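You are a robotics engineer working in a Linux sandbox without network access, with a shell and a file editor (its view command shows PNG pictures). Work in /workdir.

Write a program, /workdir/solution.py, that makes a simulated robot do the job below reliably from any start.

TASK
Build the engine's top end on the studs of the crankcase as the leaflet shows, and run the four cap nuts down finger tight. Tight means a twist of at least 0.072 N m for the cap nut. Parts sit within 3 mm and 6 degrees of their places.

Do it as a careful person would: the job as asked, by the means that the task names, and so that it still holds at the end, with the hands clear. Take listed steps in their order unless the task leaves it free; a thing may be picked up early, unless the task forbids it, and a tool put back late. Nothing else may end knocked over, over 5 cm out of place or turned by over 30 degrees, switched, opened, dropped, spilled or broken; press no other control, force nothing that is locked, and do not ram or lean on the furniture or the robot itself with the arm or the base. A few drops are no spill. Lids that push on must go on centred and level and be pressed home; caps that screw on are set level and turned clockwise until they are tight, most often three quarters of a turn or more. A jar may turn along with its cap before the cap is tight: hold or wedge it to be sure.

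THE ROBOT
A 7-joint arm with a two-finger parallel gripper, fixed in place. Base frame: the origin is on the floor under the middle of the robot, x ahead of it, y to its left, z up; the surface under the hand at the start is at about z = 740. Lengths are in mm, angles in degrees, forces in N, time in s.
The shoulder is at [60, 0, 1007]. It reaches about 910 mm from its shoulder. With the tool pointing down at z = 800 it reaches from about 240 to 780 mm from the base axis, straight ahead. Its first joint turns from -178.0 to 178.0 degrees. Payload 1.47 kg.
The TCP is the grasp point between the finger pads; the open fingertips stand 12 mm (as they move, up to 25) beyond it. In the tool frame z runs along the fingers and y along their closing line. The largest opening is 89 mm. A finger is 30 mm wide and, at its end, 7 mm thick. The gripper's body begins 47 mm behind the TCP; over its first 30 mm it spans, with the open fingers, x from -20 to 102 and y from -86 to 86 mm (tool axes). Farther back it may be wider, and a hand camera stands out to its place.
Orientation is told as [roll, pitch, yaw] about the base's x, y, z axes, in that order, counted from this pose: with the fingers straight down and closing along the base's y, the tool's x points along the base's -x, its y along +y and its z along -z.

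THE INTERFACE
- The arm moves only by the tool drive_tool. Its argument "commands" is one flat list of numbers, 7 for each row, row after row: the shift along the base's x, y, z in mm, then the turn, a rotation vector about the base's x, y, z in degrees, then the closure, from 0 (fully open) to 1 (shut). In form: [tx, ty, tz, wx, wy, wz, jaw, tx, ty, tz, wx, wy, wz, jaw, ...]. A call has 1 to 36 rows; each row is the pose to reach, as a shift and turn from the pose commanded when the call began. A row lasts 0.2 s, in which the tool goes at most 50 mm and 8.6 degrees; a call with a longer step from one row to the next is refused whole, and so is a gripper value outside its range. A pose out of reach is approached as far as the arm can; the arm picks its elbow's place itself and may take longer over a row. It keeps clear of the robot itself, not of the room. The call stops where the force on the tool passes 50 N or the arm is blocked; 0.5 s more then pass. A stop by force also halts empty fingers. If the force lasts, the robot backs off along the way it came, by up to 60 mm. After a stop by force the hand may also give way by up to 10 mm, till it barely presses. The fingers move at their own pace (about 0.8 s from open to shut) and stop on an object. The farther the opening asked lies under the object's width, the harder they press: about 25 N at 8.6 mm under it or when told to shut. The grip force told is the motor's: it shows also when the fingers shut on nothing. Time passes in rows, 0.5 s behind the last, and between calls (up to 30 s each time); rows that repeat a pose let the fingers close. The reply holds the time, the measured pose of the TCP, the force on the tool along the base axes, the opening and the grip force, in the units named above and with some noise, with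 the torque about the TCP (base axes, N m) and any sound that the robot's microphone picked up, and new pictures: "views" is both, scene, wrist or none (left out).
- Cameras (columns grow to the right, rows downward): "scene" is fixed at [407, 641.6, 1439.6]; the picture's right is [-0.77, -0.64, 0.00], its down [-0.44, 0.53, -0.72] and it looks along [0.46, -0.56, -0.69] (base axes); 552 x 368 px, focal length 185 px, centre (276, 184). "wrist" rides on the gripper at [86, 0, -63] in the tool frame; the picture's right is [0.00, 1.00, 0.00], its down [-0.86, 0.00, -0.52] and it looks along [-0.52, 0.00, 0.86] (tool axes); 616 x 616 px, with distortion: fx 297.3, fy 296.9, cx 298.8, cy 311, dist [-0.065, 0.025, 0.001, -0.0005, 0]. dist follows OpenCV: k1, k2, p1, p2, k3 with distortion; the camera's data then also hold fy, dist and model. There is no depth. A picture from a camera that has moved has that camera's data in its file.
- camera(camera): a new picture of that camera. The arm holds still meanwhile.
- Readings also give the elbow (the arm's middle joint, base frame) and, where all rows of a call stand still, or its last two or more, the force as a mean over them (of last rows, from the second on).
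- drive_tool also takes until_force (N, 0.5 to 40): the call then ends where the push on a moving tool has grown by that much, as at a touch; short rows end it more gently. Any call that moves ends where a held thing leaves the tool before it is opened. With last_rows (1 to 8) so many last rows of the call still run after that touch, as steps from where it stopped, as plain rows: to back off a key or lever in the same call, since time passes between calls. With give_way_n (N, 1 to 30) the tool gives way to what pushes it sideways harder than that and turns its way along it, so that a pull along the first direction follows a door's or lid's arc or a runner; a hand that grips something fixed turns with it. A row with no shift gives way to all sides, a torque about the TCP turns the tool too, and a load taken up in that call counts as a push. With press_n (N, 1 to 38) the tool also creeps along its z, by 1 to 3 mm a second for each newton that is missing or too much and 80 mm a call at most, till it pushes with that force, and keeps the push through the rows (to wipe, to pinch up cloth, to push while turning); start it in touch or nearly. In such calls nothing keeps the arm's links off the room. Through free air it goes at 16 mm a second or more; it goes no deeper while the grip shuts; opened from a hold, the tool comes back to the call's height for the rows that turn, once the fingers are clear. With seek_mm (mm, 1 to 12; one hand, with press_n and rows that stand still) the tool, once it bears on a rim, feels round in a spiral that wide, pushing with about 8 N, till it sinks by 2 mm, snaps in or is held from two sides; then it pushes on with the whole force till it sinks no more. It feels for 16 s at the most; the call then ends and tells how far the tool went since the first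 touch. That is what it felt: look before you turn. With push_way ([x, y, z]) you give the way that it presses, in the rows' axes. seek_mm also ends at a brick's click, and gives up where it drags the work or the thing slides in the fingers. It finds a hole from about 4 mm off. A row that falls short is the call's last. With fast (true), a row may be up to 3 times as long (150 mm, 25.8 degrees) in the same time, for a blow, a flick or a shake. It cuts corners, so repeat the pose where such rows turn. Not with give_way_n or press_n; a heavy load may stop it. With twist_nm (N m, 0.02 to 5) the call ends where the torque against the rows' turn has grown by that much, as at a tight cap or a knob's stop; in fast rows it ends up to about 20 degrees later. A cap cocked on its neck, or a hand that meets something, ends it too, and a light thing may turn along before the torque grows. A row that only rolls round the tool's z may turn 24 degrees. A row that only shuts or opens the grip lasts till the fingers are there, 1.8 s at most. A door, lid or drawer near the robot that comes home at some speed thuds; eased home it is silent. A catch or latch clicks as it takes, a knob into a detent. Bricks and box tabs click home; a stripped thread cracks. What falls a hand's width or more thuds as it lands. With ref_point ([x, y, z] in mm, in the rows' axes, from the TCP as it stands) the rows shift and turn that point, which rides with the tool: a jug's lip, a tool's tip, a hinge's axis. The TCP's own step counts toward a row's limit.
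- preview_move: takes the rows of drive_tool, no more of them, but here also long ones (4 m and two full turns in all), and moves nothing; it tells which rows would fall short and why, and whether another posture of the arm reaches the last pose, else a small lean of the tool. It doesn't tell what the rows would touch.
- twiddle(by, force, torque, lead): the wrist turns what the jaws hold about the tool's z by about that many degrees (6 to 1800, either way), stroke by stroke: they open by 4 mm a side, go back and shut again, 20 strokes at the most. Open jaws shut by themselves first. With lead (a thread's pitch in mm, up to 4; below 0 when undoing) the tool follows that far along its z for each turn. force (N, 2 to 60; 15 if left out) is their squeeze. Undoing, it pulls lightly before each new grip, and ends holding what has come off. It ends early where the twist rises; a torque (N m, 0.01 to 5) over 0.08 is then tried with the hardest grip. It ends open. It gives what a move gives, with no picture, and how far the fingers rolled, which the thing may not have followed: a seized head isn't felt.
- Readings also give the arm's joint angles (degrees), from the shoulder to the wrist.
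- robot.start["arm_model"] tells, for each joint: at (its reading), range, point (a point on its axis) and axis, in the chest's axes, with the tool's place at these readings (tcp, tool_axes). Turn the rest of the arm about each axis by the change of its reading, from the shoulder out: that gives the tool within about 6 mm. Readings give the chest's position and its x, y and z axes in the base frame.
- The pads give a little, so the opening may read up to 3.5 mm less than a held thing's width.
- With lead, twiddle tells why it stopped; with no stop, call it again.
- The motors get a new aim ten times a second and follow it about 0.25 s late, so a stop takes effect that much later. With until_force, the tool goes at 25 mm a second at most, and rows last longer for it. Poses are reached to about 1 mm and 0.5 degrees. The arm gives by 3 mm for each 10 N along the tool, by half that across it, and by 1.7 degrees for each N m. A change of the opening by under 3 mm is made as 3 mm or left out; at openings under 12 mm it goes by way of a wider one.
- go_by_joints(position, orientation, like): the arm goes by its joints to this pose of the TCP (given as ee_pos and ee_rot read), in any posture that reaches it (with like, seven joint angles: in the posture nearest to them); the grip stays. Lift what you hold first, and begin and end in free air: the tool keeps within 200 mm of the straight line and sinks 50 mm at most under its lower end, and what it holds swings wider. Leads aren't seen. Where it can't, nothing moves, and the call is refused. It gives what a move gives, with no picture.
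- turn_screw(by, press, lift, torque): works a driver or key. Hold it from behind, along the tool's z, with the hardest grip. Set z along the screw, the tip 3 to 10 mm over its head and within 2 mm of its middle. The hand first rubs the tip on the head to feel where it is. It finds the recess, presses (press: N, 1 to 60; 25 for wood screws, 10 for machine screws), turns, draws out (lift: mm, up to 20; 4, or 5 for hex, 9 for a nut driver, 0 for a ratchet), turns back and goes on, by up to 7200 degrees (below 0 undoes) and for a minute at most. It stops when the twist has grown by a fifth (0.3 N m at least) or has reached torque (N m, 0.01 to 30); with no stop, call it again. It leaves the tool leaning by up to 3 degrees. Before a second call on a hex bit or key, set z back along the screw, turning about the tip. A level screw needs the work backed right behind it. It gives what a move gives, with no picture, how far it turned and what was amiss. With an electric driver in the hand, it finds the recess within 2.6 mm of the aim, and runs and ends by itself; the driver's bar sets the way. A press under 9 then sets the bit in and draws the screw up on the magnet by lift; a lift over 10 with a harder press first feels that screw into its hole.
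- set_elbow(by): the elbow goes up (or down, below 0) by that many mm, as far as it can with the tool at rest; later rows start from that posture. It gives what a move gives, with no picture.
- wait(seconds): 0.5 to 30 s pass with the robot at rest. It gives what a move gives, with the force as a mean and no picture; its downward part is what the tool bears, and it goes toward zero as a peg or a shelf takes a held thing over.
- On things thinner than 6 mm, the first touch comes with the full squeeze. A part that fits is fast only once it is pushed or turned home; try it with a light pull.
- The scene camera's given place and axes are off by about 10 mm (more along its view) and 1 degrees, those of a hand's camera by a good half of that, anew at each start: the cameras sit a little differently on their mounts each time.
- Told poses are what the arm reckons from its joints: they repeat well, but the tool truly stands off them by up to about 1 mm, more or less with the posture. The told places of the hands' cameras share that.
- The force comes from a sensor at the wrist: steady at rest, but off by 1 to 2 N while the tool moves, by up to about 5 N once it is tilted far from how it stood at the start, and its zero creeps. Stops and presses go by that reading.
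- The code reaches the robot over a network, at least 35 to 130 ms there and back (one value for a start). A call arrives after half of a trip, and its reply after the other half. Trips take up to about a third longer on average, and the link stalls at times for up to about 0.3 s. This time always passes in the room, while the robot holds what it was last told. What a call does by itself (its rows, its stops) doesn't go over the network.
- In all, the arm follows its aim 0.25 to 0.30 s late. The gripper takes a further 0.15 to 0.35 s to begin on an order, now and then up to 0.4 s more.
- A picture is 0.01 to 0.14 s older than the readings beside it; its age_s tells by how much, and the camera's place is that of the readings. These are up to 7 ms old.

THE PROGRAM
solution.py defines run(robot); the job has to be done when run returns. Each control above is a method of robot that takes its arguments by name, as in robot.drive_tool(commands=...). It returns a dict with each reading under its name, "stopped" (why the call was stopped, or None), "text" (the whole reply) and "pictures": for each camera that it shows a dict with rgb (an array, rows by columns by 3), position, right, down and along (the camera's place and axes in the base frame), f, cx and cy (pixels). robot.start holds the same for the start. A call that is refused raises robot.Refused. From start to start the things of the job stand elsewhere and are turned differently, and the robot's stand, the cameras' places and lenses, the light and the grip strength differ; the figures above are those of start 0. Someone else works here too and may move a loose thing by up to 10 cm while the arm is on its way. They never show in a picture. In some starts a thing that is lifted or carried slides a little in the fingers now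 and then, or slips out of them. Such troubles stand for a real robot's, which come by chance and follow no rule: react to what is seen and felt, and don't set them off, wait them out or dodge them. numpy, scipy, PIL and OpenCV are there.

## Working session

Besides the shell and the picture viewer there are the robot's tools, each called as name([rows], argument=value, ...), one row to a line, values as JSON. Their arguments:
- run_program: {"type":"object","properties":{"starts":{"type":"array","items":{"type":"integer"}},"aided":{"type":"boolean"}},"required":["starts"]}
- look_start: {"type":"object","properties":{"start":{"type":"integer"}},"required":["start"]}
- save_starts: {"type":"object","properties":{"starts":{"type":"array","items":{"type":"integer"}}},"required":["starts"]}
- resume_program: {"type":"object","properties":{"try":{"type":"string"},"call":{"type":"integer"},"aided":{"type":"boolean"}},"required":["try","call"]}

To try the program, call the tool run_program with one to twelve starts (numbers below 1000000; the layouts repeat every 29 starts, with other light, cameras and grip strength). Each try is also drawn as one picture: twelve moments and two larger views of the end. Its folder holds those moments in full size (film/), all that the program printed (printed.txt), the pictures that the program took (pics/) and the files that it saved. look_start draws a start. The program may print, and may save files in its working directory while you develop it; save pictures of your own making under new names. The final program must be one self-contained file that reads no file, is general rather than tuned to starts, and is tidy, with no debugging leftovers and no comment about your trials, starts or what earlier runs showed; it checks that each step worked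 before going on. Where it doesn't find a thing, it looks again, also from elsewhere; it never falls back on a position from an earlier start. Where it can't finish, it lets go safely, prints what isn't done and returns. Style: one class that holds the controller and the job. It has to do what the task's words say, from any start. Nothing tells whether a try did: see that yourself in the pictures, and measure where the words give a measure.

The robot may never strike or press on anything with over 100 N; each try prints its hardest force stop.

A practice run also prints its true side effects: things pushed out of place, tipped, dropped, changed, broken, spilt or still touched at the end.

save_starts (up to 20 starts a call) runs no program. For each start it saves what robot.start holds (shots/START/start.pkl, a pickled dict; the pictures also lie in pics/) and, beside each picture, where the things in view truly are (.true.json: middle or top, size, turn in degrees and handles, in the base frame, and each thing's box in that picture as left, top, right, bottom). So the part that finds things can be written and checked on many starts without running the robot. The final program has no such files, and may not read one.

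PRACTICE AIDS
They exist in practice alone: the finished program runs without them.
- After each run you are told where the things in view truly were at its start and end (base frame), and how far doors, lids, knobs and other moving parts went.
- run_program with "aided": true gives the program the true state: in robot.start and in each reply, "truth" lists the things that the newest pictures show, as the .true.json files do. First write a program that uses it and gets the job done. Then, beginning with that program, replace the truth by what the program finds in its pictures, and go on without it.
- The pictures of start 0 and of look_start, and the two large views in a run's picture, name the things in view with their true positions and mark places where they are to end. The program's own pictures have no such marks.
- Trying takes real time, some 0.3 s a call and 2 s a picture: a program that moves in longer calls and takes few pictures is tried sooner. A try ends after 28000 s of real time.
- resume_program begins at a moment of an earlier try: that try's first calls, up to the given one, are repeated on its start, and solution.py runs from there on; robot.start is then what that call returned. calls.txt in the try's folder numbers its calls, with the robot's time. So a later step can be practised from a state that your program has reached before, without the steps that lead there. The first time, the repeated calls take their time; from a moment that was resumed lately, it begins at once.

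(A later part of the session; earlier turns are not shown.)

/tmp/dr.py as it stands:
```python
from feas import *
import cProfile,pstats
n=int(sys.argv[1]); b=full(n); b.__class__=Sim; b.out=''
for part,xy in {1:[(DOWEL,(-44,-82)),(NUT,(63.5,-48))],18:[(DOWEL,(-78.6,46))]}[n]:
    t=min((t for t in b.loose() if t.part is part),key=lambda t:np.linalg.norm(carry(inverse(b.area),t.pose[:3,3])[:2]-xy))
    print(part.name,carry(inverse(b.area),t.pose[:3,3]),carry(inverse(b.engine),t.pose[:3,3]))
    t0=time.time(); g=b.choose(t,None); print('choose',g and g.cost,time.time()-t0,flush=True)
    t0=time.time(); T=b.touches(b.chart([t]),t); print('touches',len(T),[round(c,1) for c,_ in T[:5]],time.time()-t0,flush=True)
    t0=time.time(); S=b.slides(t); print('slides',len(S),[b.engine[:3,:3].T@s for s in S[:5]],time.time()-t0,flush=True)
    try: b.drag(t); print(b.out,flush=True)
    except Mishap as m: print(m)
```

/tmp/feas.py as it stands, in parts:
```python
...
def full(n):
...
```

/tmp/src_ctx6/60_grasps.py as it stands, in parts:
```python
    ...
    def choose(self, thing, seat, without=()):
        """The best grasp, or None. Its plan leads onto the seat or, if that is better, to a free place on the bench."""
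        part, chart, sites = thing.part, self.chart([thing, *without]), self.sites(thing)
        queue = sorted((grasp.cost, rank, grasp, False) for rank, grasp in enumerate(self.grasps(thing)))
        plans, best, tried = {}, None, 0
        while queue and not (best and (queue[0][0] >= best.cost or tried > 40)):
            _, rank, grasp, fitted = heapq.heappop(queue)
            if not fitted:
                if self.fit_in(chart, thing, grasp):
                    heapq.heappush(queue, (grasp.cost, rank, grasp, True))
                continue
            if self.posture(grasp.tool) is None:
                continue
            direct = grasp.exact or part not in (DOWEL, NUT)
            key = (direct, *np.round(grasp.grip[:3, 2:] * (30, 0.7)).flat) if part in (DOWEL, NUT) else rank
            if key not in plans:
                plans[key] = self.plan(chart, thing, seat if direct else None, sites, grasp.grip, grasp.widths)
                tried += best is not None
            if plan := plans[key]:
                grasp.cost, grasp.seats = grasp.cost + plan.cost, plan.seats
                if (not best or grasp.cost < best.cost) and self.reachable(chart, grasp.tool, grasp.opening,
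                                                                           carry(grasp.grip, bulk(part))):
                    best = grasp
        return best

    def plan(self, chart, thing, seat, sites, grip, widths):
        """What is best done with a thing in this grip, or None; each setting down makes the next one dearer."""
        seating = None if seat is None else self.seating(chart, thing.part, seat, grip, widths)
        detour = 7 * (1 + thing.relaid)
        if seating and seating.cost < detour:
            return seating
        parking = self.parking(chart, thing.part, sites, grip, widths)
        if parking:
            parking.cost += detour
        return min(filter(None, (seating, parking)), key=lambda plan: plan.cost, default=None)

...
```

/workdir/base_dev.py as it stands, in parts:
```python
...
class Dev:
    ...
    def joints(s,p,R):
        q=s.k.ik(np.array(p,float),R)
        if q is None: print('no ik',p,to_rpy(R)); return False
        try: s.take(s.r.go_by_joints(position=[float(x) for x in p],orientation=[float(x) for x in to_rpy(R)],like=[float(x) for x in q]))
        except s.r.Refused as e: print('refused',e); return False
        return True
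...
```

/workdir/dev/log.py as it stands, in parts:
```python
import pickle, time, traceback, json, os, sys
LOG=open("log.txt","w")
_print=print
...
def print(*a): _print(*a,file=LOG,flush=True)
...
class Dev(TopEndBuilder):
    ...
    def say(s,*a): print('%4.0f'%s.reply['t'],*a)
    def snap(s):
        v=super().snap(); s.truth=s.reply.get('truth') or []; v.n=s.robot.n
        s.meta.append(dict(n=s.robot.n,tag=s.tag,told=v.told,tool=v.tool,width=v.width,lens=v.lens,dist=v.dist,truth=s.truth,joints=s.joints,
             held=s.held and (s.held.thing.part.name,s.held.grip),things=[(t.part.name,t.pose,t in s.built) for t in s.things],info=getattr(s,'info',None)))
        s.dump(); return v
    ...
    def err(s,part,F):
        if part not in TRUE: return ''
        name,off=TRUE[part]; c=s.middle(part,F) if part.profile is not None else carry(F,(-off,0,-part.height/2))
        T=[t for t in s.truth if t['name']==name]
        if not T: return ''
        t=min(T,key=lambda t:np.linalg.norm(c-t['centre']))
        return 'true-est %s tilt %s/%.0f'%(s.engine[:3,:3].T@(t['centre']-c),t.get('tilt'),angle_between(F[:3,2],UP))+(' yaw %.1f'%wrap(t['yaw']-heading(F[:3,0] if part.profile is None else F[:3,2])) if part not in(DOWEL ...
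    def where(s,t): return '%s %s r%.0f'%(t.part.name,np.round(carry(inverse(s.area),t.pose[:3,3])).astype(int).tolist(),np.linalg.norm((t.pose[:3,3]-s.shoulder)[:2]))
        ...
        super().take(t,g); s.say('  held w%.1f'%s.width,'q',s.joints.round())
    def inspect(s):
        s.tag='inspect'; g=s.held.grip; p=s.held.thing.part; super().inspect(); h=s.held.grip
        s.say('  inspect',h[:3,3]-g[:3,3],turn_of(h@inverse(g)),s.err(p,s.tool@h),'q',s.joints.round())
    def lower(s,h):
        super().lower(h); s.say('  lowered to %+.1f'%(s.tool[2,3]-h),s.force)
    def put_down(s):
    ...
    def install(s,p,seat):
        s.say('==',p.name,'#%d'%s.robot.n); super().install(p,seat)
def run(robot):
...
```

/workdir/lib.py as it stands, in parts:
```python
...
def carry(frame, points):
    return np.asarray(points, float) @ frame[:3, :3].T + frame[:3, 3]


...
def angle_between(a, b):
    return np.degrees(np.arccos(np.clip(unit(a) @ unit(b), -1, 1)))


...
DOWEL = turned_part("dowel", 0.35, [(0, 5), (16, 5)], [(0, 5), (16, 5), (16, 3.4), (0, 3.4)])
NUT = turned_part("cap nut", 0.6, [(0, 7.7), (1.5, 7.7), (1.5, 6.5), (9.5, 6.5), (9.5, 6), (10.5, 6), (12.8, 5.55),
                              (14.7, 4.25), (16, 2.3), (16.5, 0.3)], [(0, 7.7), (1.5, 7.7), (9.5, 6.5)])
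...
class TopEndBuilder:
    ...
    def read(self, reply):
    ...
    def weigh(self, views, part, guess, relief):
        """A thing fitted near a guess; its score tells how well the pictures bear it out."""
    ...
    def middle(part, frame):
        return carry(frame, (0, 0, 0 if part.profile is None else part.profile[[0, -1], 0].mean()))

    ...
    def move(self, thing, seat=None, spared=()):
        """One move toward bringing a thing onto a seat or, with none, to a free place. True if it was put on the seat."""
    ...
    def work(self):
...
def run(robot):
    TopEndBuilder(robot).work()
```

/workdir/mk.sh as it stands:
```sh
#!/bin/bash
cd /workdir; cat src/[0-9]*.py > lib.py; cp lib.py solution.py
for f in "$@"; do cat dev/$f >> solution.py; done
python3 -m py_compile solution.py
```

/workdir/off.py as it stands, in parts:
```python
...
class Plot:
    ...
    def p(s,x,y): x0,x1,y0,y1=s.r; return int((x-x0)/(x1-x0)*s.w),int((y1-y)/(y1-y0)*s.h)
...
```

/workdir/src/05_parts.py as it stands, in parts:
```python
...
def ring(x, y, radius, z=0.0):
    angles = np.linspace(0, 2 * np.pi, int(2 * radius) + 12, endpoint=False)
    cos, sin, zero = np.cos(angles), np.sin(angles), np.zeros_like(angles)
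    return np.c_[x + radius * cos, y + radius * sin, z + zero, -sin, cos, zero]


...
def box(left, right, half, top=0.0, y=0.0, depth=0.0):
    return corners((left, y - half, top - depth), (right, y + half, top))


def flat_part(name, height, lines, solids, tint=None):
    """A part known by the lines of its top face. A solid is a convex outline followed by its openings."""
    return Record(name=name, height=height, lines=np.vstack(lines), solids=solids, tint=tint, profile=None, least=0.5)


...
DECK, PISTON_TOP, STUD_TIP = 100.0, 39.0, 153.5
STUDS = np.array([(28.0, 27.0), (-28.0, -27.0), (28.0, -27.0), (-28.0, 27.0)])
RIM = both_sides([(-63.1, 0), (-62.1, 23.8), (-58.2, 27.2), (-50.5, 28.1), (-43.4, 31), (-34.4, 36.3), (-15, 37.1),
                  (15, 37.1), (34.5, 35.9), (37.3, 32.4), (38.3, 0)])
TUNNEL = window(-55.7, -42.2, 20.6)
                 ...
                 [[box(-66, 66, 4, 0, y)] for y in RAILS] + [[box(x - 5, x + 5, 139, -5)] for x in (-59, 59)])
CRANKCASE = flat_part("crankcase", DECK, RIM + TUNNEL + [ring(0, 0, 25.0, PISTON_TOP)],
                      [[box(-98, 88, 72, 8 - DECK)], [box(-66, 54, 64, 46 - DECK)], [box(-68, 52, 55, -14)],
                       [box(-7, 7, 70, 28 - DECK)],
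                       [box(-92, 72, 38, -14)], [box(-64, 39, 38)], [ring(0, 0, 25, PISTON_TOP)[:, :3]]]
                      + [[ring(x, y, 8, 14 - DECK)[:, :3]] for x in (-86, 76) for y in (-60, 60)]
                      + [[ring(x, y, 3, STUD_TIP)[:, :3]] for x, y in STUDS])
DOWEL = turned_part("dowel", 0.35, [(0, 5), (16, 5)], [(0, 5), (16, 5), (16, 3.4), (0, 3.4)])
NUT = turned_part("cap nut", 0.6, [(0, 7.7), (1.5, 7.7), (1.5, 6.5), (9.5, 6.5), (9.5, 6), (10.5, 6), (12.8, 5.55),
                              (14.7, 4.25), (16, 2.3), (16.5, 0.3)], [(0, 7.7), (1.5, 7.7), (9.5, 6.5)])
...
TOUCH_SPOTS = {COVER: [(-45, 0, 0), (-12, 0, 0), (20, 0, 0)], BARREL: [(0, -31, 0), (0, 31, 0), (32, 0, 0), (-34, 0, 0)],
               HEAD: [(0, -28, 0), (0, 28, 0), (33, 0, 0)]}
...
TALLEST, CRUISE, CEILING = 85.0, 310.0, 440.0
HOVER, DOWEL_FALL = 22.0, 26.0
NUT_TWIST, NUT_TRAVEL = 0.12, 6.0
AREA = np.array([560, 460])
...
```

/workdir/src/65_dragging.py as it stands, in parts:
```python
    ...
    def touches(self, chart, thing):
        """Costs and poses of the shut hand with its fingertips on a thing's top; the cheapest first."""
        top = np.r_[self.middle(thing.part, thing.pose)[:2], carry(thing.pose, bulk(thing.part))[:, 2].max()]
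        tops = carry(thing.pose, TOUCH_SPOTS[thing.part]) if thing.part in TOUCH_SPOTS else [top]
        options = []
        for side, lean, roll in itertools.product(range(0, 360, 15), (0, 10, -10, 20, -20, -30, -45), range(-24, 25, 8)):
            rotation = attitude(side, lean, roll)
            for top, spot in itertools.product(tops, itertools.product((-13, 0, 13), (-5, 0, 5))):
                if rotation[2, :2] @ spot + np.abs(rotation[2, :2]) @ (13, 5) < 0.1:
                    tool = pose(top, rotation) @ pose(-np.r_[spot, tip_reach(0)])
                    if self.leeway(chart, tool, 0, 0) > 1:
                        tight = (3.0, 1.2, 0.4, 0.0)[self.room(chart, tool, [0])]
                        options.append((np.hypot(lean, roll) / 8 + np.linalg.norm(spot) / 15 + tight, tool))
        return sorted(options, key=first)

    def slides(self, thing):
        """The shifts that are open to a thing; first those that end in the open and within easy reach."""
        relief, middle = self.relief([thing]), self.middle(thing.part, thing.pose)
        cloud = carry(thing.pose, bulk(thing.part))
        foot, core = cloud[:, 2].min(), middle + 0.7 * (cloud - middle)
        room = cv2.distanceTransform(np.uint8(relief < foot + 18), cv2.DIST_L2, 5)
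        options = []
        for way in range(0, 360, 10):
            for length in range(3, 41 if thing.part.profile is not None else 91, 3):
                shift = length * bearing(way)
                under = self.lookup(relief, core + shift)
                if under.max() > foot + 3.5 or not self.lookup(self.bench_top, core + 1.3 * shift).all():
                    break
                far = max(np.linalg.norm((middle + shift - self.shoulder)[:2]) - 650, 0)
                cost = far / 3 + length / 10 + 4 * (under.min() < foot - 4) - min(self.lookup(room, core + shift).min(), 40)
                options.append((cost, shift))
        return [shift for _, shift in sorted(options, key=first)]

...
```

View /workdir/v/cc.png

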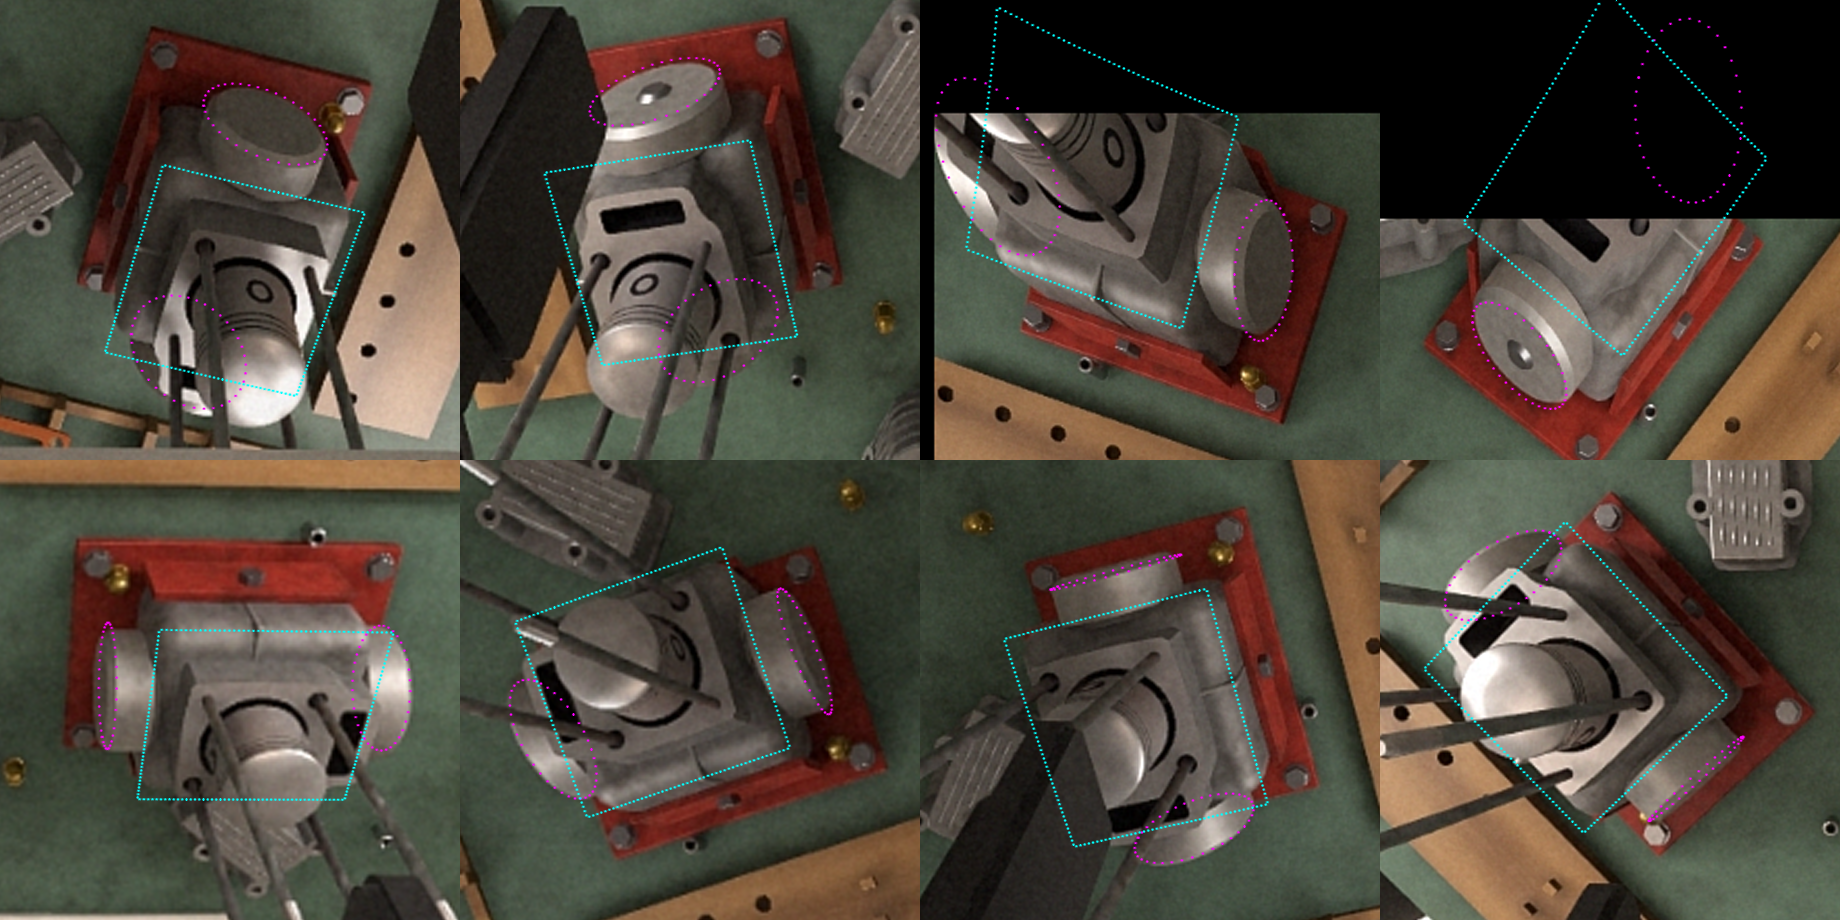

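```bash
cd /workdir && python3 - <<'E'
f='src/05_parts.py'; s=open(f).read()
a=s.index('CRANKCASE = '); b=s.index('DOWEL = ')
s=s[:a]+'''CRANKCASE = flat_part("crankcase", DECK, RIM + TUNNEL + [ring(0, 0, 25.0, PISTON_TOP)],
                      [[box(left, right, half, top - DECK)] for left, right, half, top in (
                          (-98, 88, 72, 8), (-7, 7, 70, 28), (-66, 54, 64, 46), (-68, 52, 55, 81), (-66, 44, 43, 91),
                          (-64, 39, 38, DECK), (-92, 72, 37.5, 58), (-92, 72, 36, 65), (-92, 72, 33, 71),
                          (-92, 72, 29, 76), (-92, 72, 24, 80), (-92, 72, 17, 84))]
                      + [[ring(x, y, 7.5, 14 - DECK)[:, :3]] for x in (-86, 76) for y in (-60, 60)]
                      + [[ring(x, y, 3, STUD_TIP)[:, :3]] for x, y in STUDS] + [[ring(0, 0, 25, PISTON_TOP)[:, :3]]])
'''+s[b:]
open(f,'w').write(s)
f='src/65_dragging.py'; s=open(f).read()
s=s.replace("middle + 0.7 * (cloud - middle)","middle + 0.6 * (cloud - middle)")
s=s.replace('''        tops = carry(thing.pose, TOUCH_SPOTS[thing.part]) if thing.part in TOUCH_SPOTS else [top]
''','''        tops = carry(thing.pose, TOUCH_SPOTS[thing.part]) if thing.part in TOUCH_SPOTS else [top]
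''')
open(f,'w').write(s)
E
./mk.sh; (timeout 400 python3 /tmp/dr.py 1 > /tmp/o1 2>&1 & timeout 400 python3 /tmp/dr.py 18 > /tmp/o2 2>&1; wait); cat /tmp/o1 /tmp/o2
```

```text
dowel [-44.4 -82.2   0.1] [ -45.4  -79.9 -100.2]
choose 12.717025111483418 2.7148637771606445
touches 117 [np.float64(2.1), np.float64(2.1), np.float64(2.1), np.float64(2.1), np.float64(2.1)] 0.6641337871551514
slides 247 [array([ -4.2, -23.6,  -0. ]), array([ -0., -24.,  -0.]), array([  4.1, -23.6,  -0. ]), array([ 13.5, -23.4,  -0. ]), array([-27.6, -23.1,  -0. ])] 0.031153202056884766
 [DRAG dowel [-44.4 -82.2   0.1] by [-26.3 -24.6   0. ] lean -0 roll 0 9s]
cap nut [ 63.6 -47.5   8. ] [ 64.3 -50.9 -92.2]
choose None 2.6229002475738525
touches 8 [np.float64(5.9), np.float64(5.9), np.float64(5.9), np.float64(5.9), np.float64(6.9)] 0.5381801128387451
slides 95 [array([33.8, 19.5,  0. ]), array([ -6.8, -38.4,  -0. ]), array([31.2, 18. ,  0. ]), array([-13.4, -36.6,  -0. ]), array([ -6.3, -35.4,  -0. ])] 0.026581287384033203
 [DRAG dowel [-44.4 -82.2   0.1] by [-26.3 -24.6   0. ] lean -0 roll 0 9s] [DRAG cap nut [ 63.6 -47.5   8. ] by [ -4.8 -38.7   0. ] lean -0 roll 16 8s]
dowel [-78.6  46.    8.2] [-73.4  46.4 -91.3]
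choose None 2.6428894996643066
touches 0 [] 0.6512250900268555
slides 104 [array([-38.9,   3.4,   0. ]), array([-3.4, 38.9,  0. ]), array([ 3.4, 38.9,  0. ]), array([-35.9,   3.1,   0. ]), array([-38.9,  -3.4,   0. ])] 0.020975589752197266
the dowel can't be got at
```

```bash
cd /workdir && python3 - <<'E'
f='src/65_dragging.py'; s=open(f).read()
s=s.replace('''                if rotation[2, :2] @ spot + np.abs(rotation[2, :2]) @ (13, 5) < 0.1:
''','''                lowest = rotation[2, :2] @ spot + np.abs(rotation[2, :2]) @ (13, 5) < 0.1
                if lowest or thing.part in (DOWEL, NUT) and np.hypot(lean, roll) < 25:
''')
open(f,'w').write(s)
E
./mk.sh; (timeout 400 python3 /tmp/dr.py 1 > /tmp/o1 2>&1 & timeout 400 python3 /tmp/dr.py 18 > /tmp/o2 2>&1; wait); cat /tmp/o1 /tmp/o2
cat > /tmp/pf.py <<'E'
from feas import *
import cProfile,pstats,io
b=full(3); b.__class__=Sim; b.out=''
cProfile.run('b.work()','/tmp/prof'); print(b.out); pstats.Stats('/tmp/prof').sort_stats('cumtime').print_stats(28)
E
timeout 500 python3 /tmp/pf.py | cut -c1-160
```

```text
dowel [-44.4 -82.2   0.1] [ -45.4  -79.9 -100.2]
choose 12.717025111483418 2.7225990295410156
touches 518 [np.float64(2.1), np.float64(2.1), np.float64(2.1), np.float64(2.1), np.float64(2.1)] 1.453559398651123
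slides 247 [array([ -4.2, -23.6,  -0. ]), array([ -0., -24.,  -0.]), array([  4.1, -23.6,  -0. ]), array([ 13.5, -23.4,  -0. ]), array([-27.6, -23.1,  -0. ])] 0.029855966567993164
 [DRAG dowel [-44.4 -82.2   0.1] by [-26.3 -24.6   0. ] lean -0 roll 0 11s]
cap nut [ 63.6 -47.5   8. ] [ 64.3 -50.9 -92.2]
choose None 2.560973882675171
touches 178 [np.float64(3.1), np.float64(3.1), np.float64(3.1), np.float64(3.3), np.float64(3.3)] 1.3417854309082031
slides 95 [array([33.8, 19.5,  0. ]), array([ -6.8, -38.4,  -0. ]), array([31.2, 18. ,  0. ]), array([-13.4, -36.6,  -0. ]), array([ -6.3, -35.4,  -0. ])] 0.020740747451782227
 [DRAG dowel [-44.4 -82.2   0.1] by [-26.3 -24.6   0. ] lean -0 roll 0 11s] [DRAG cap nut [ 63.6 -47.5   8. ] by [32.7 21.2  0. ] lean 10 roll 0 9s]
dowel [-78.6  46.    8.2] [-73.4  46.4 -91.3]
choose None 2.5100772380828857
touches 12 [np.float64(6.2), np.float64(6.2), np.float64(6.3), np.float64(6.3), np.float64(6.9)] 1.3104143142700195
slides 104 [array([-38.9,   3.4,   0. ]), array([-3.4, 38.9,  0. ]), array([ 3.4, 38.9,  0. ]), array([-35.9,   3.1,   0. ]), array([-38.9,  -3.4,   0. ])] 0.02219557762145996
 [DRAG dowel [-78.6  46.    8.2] by [-38.9   3.4   0. ] lean -0 roll -24 6s]
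The top end is built and its four cap nuts are tight.
 || dl30/4.2 dl30/4.2 ct0/7.0P0 bt35/3.5 bl0/3.7 dl0/0.7 dl12/1.7 ct0/7.0P0 ct0/7.0P0 ft-0/8.4 hd0/0.5 ct0/1.9 ct-0/1.9 cr0/0.5 ct0/0.1 ct0/0.1 ct0/0.1 ct12/8.0
Sat Dec 26 06:02:27 2026    /tmp/prof

         125067742 function calls (124016344 primitive calls) in 207.645 seconds

   Ordered by: cumulative time
   List reduced from 260 to 28 due to restriction <28>

   ncalls  tottime  percall  cumtime  percall filename:lineno(function)
        1    0.000    0.000  207.645  207.645 {built-in method builtins.exec}
        1    0.000    0.000  207.645  207.645 <string>:1(<module>)
        1    0.000    0.000  207.645  207.645 /workdir/lib.py:1734(work)
       17    0.000    0.000  207.645   12.214 /workdir/lib.py:1716(persist)
       63    0.396    0.006  206.700    3.281 /workdir/lib.py:1310(choose)
1733109/694572    1.031    0.000  145.025    0.000 {built-in method builtins.min}
27215/14365    0.016    0.000  131.519    0.009 {built-in method builtins.next}
   696639    1.186    0.000  123.183    0.000 /workdir/lib.py:706(leeway)
   346378    0.194    0.000  122.479    0.000 /workdir/lib.py:1279(play)
  1039134    0.530    0.000  121.993    0.000 /workdir/lib.py:1281(<genexpr>)
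        1    0.000    0.000  121.004  121.004 /workdir/lib.py:1686(tidy)
       15    0.199    0.013  121.004    8.067 /workdir/lib.py:1672(shut_in)
     1651    0.190    0.000  116.845    0.071 /workdir/lib.py:1335(plan)
     1164    2.443    0.002  101.815    0.087 /workdir/lib.py:1392(parking)
  2094120    4.707    0.000  100.711    0.000 /workdir/lib.py:717(<genexpr>)
  1397509   17.221    0.000   91.502    0.000 /workdir/lib.py:653(lookup)
       15    0.000    0.000   86.641    5.776 /tmp/feas.py:25(install)
       15    0.000    0.000   86.640    5.776 /workdir/lib.py:1731(install)
       19    0.000    0.000   86.640    4.560 /workdir/lib.py:1732(<lambda>)
       19    0.000    0.000   86.640    4.560 /workdir/lib.py:1693(advance)
  1404289   21.013    0.000   48.146    0.000 /workdir/lib.py:649(cells)
       19    0.000    0.000   47.831    2.517 /workdir/lib.py:1627(select)
       18    0.134    0.007   47.831    2.657 /workdir/lib.py:1633(trouble)
    60770    0.398    0.000   46.714    0.001 /workdir/lib.py:1296(fit_in)
    43103    0.476    0.000   46.488    0.001 /workdir/lib.py:365(posture)
    43103    3.750    0.000   45.890    0.001 /workdir/lib.py:343(solve)
  3052236   39.533    0.000   40.023    0.000 /workdir/lib.py:68(carry)
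    22/19    0.081    0.004   38.809    2.043 /workdir/lib.py:1656(move)
```

```bash
cd /workdir && python3 - <<'E'
def sub(f,a,b,n=1):
    s=open(f).read(); assert s.count(a)>=1,(f,a); open(f,'w').write(s.replace(a,b) if n==0 else s.replace(a,b,n))
sub('src/60_grasps.py','''        plans, best, tried = {}, None, 0
        while queue and not (best and (queue[0][0] >= best.cost or tried > 40)):''','''        plans, best, tried, floor = {}, None, 0, DETOUR * (1 + thing.relaid) * (seat is None)
        while queue and not (best and (queue[0][0] + floor >= best.cost or tried > 25)):''')
sub('src/60_grasps.py','detour = 7 * (1 + thing.relaid)','detour = DETOUR * (1 + thing.relaid)')
sub('src/05_parts.py','HOVER, DOWEL_FALL = 22.0, 26.0','HOVER, DOWEL_FALL = 22.0, 26.0\nDETOUR = 7.0')
sub('dev/log.py','''        s.tag='inspect'; g=s.held.grip; p=s.held.thing.part; super().inspect(); h=s.held.grip
''','''        s.tag='inspect'; g=s.held.grip; p=s.held.thing.part
        if p.profile is not None and s.width<40: s.snap()
        super().inspect(); h=s.held.grip
''')
sub('dev/log.py','''    def inspect(s):''','''    def weigh(s,V,p,g,r):
        t=super().weigh(V,p,g,r)
        if s.tag=='confirm': s.say('  confirm %.2f'%t.score,s.middle(p,t.pose)-s.middle(p,g),s.err(p,g))
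        return t
    def find_fitted(s,V,p,seat):
        sc,F=super().find_fitted(V,p,seat); s.say('  fitted %.2f'%sc,s.engine[:3,:3].T@(s.middle(p,F)-s.middle(p,seat)),'tilt %.1f'%angle_between(F[:3,2],seat[:3,2])); return sc,F
    def dragging(s,t):
        T,d=super().dragging(t); s.say('  DRAG',s.where(t),d,T[2,:2]); return T,d
    def shut_in(s,t):
        r=super().shut_in(t)
        if r: s.say('shut in',s.where(t))
        return r
    def swing(s,g,q):
        if s.engine is not None: s.say('  swing',s.joints.round(),q.round())
        super().swing(g,q)
    def inspect(s):''')
sub('dev/log.py',"s.say('==',p.name,'#%d'%s.robot.n)","s.say('==',p.name,'#%d'%s.robot.n,'real %.0f'%(time.time()-T0))")
sub('dev/log.py','LOG=open','T0=time.time()\nLOG=open')
E
./mk.sh log.py; cat lg.sh
```

```text
#!/bin/bash
sed -e 's/stopped in row [0-9]*: //; s/the force on the tool changed by as much as was asked/TOUCH/; s/; the commanded pose.*\(, '"'"'the tool went\)/\1/; s/; the commanded pose.*//; s/{"joints allow[^]]*\], //; s/the tool went since the first touch/went/; s/true-est/e/; s/ q \[.*//' "$@" | grep -v "None {'fingers rolled': 720" | cut -c1-150
```

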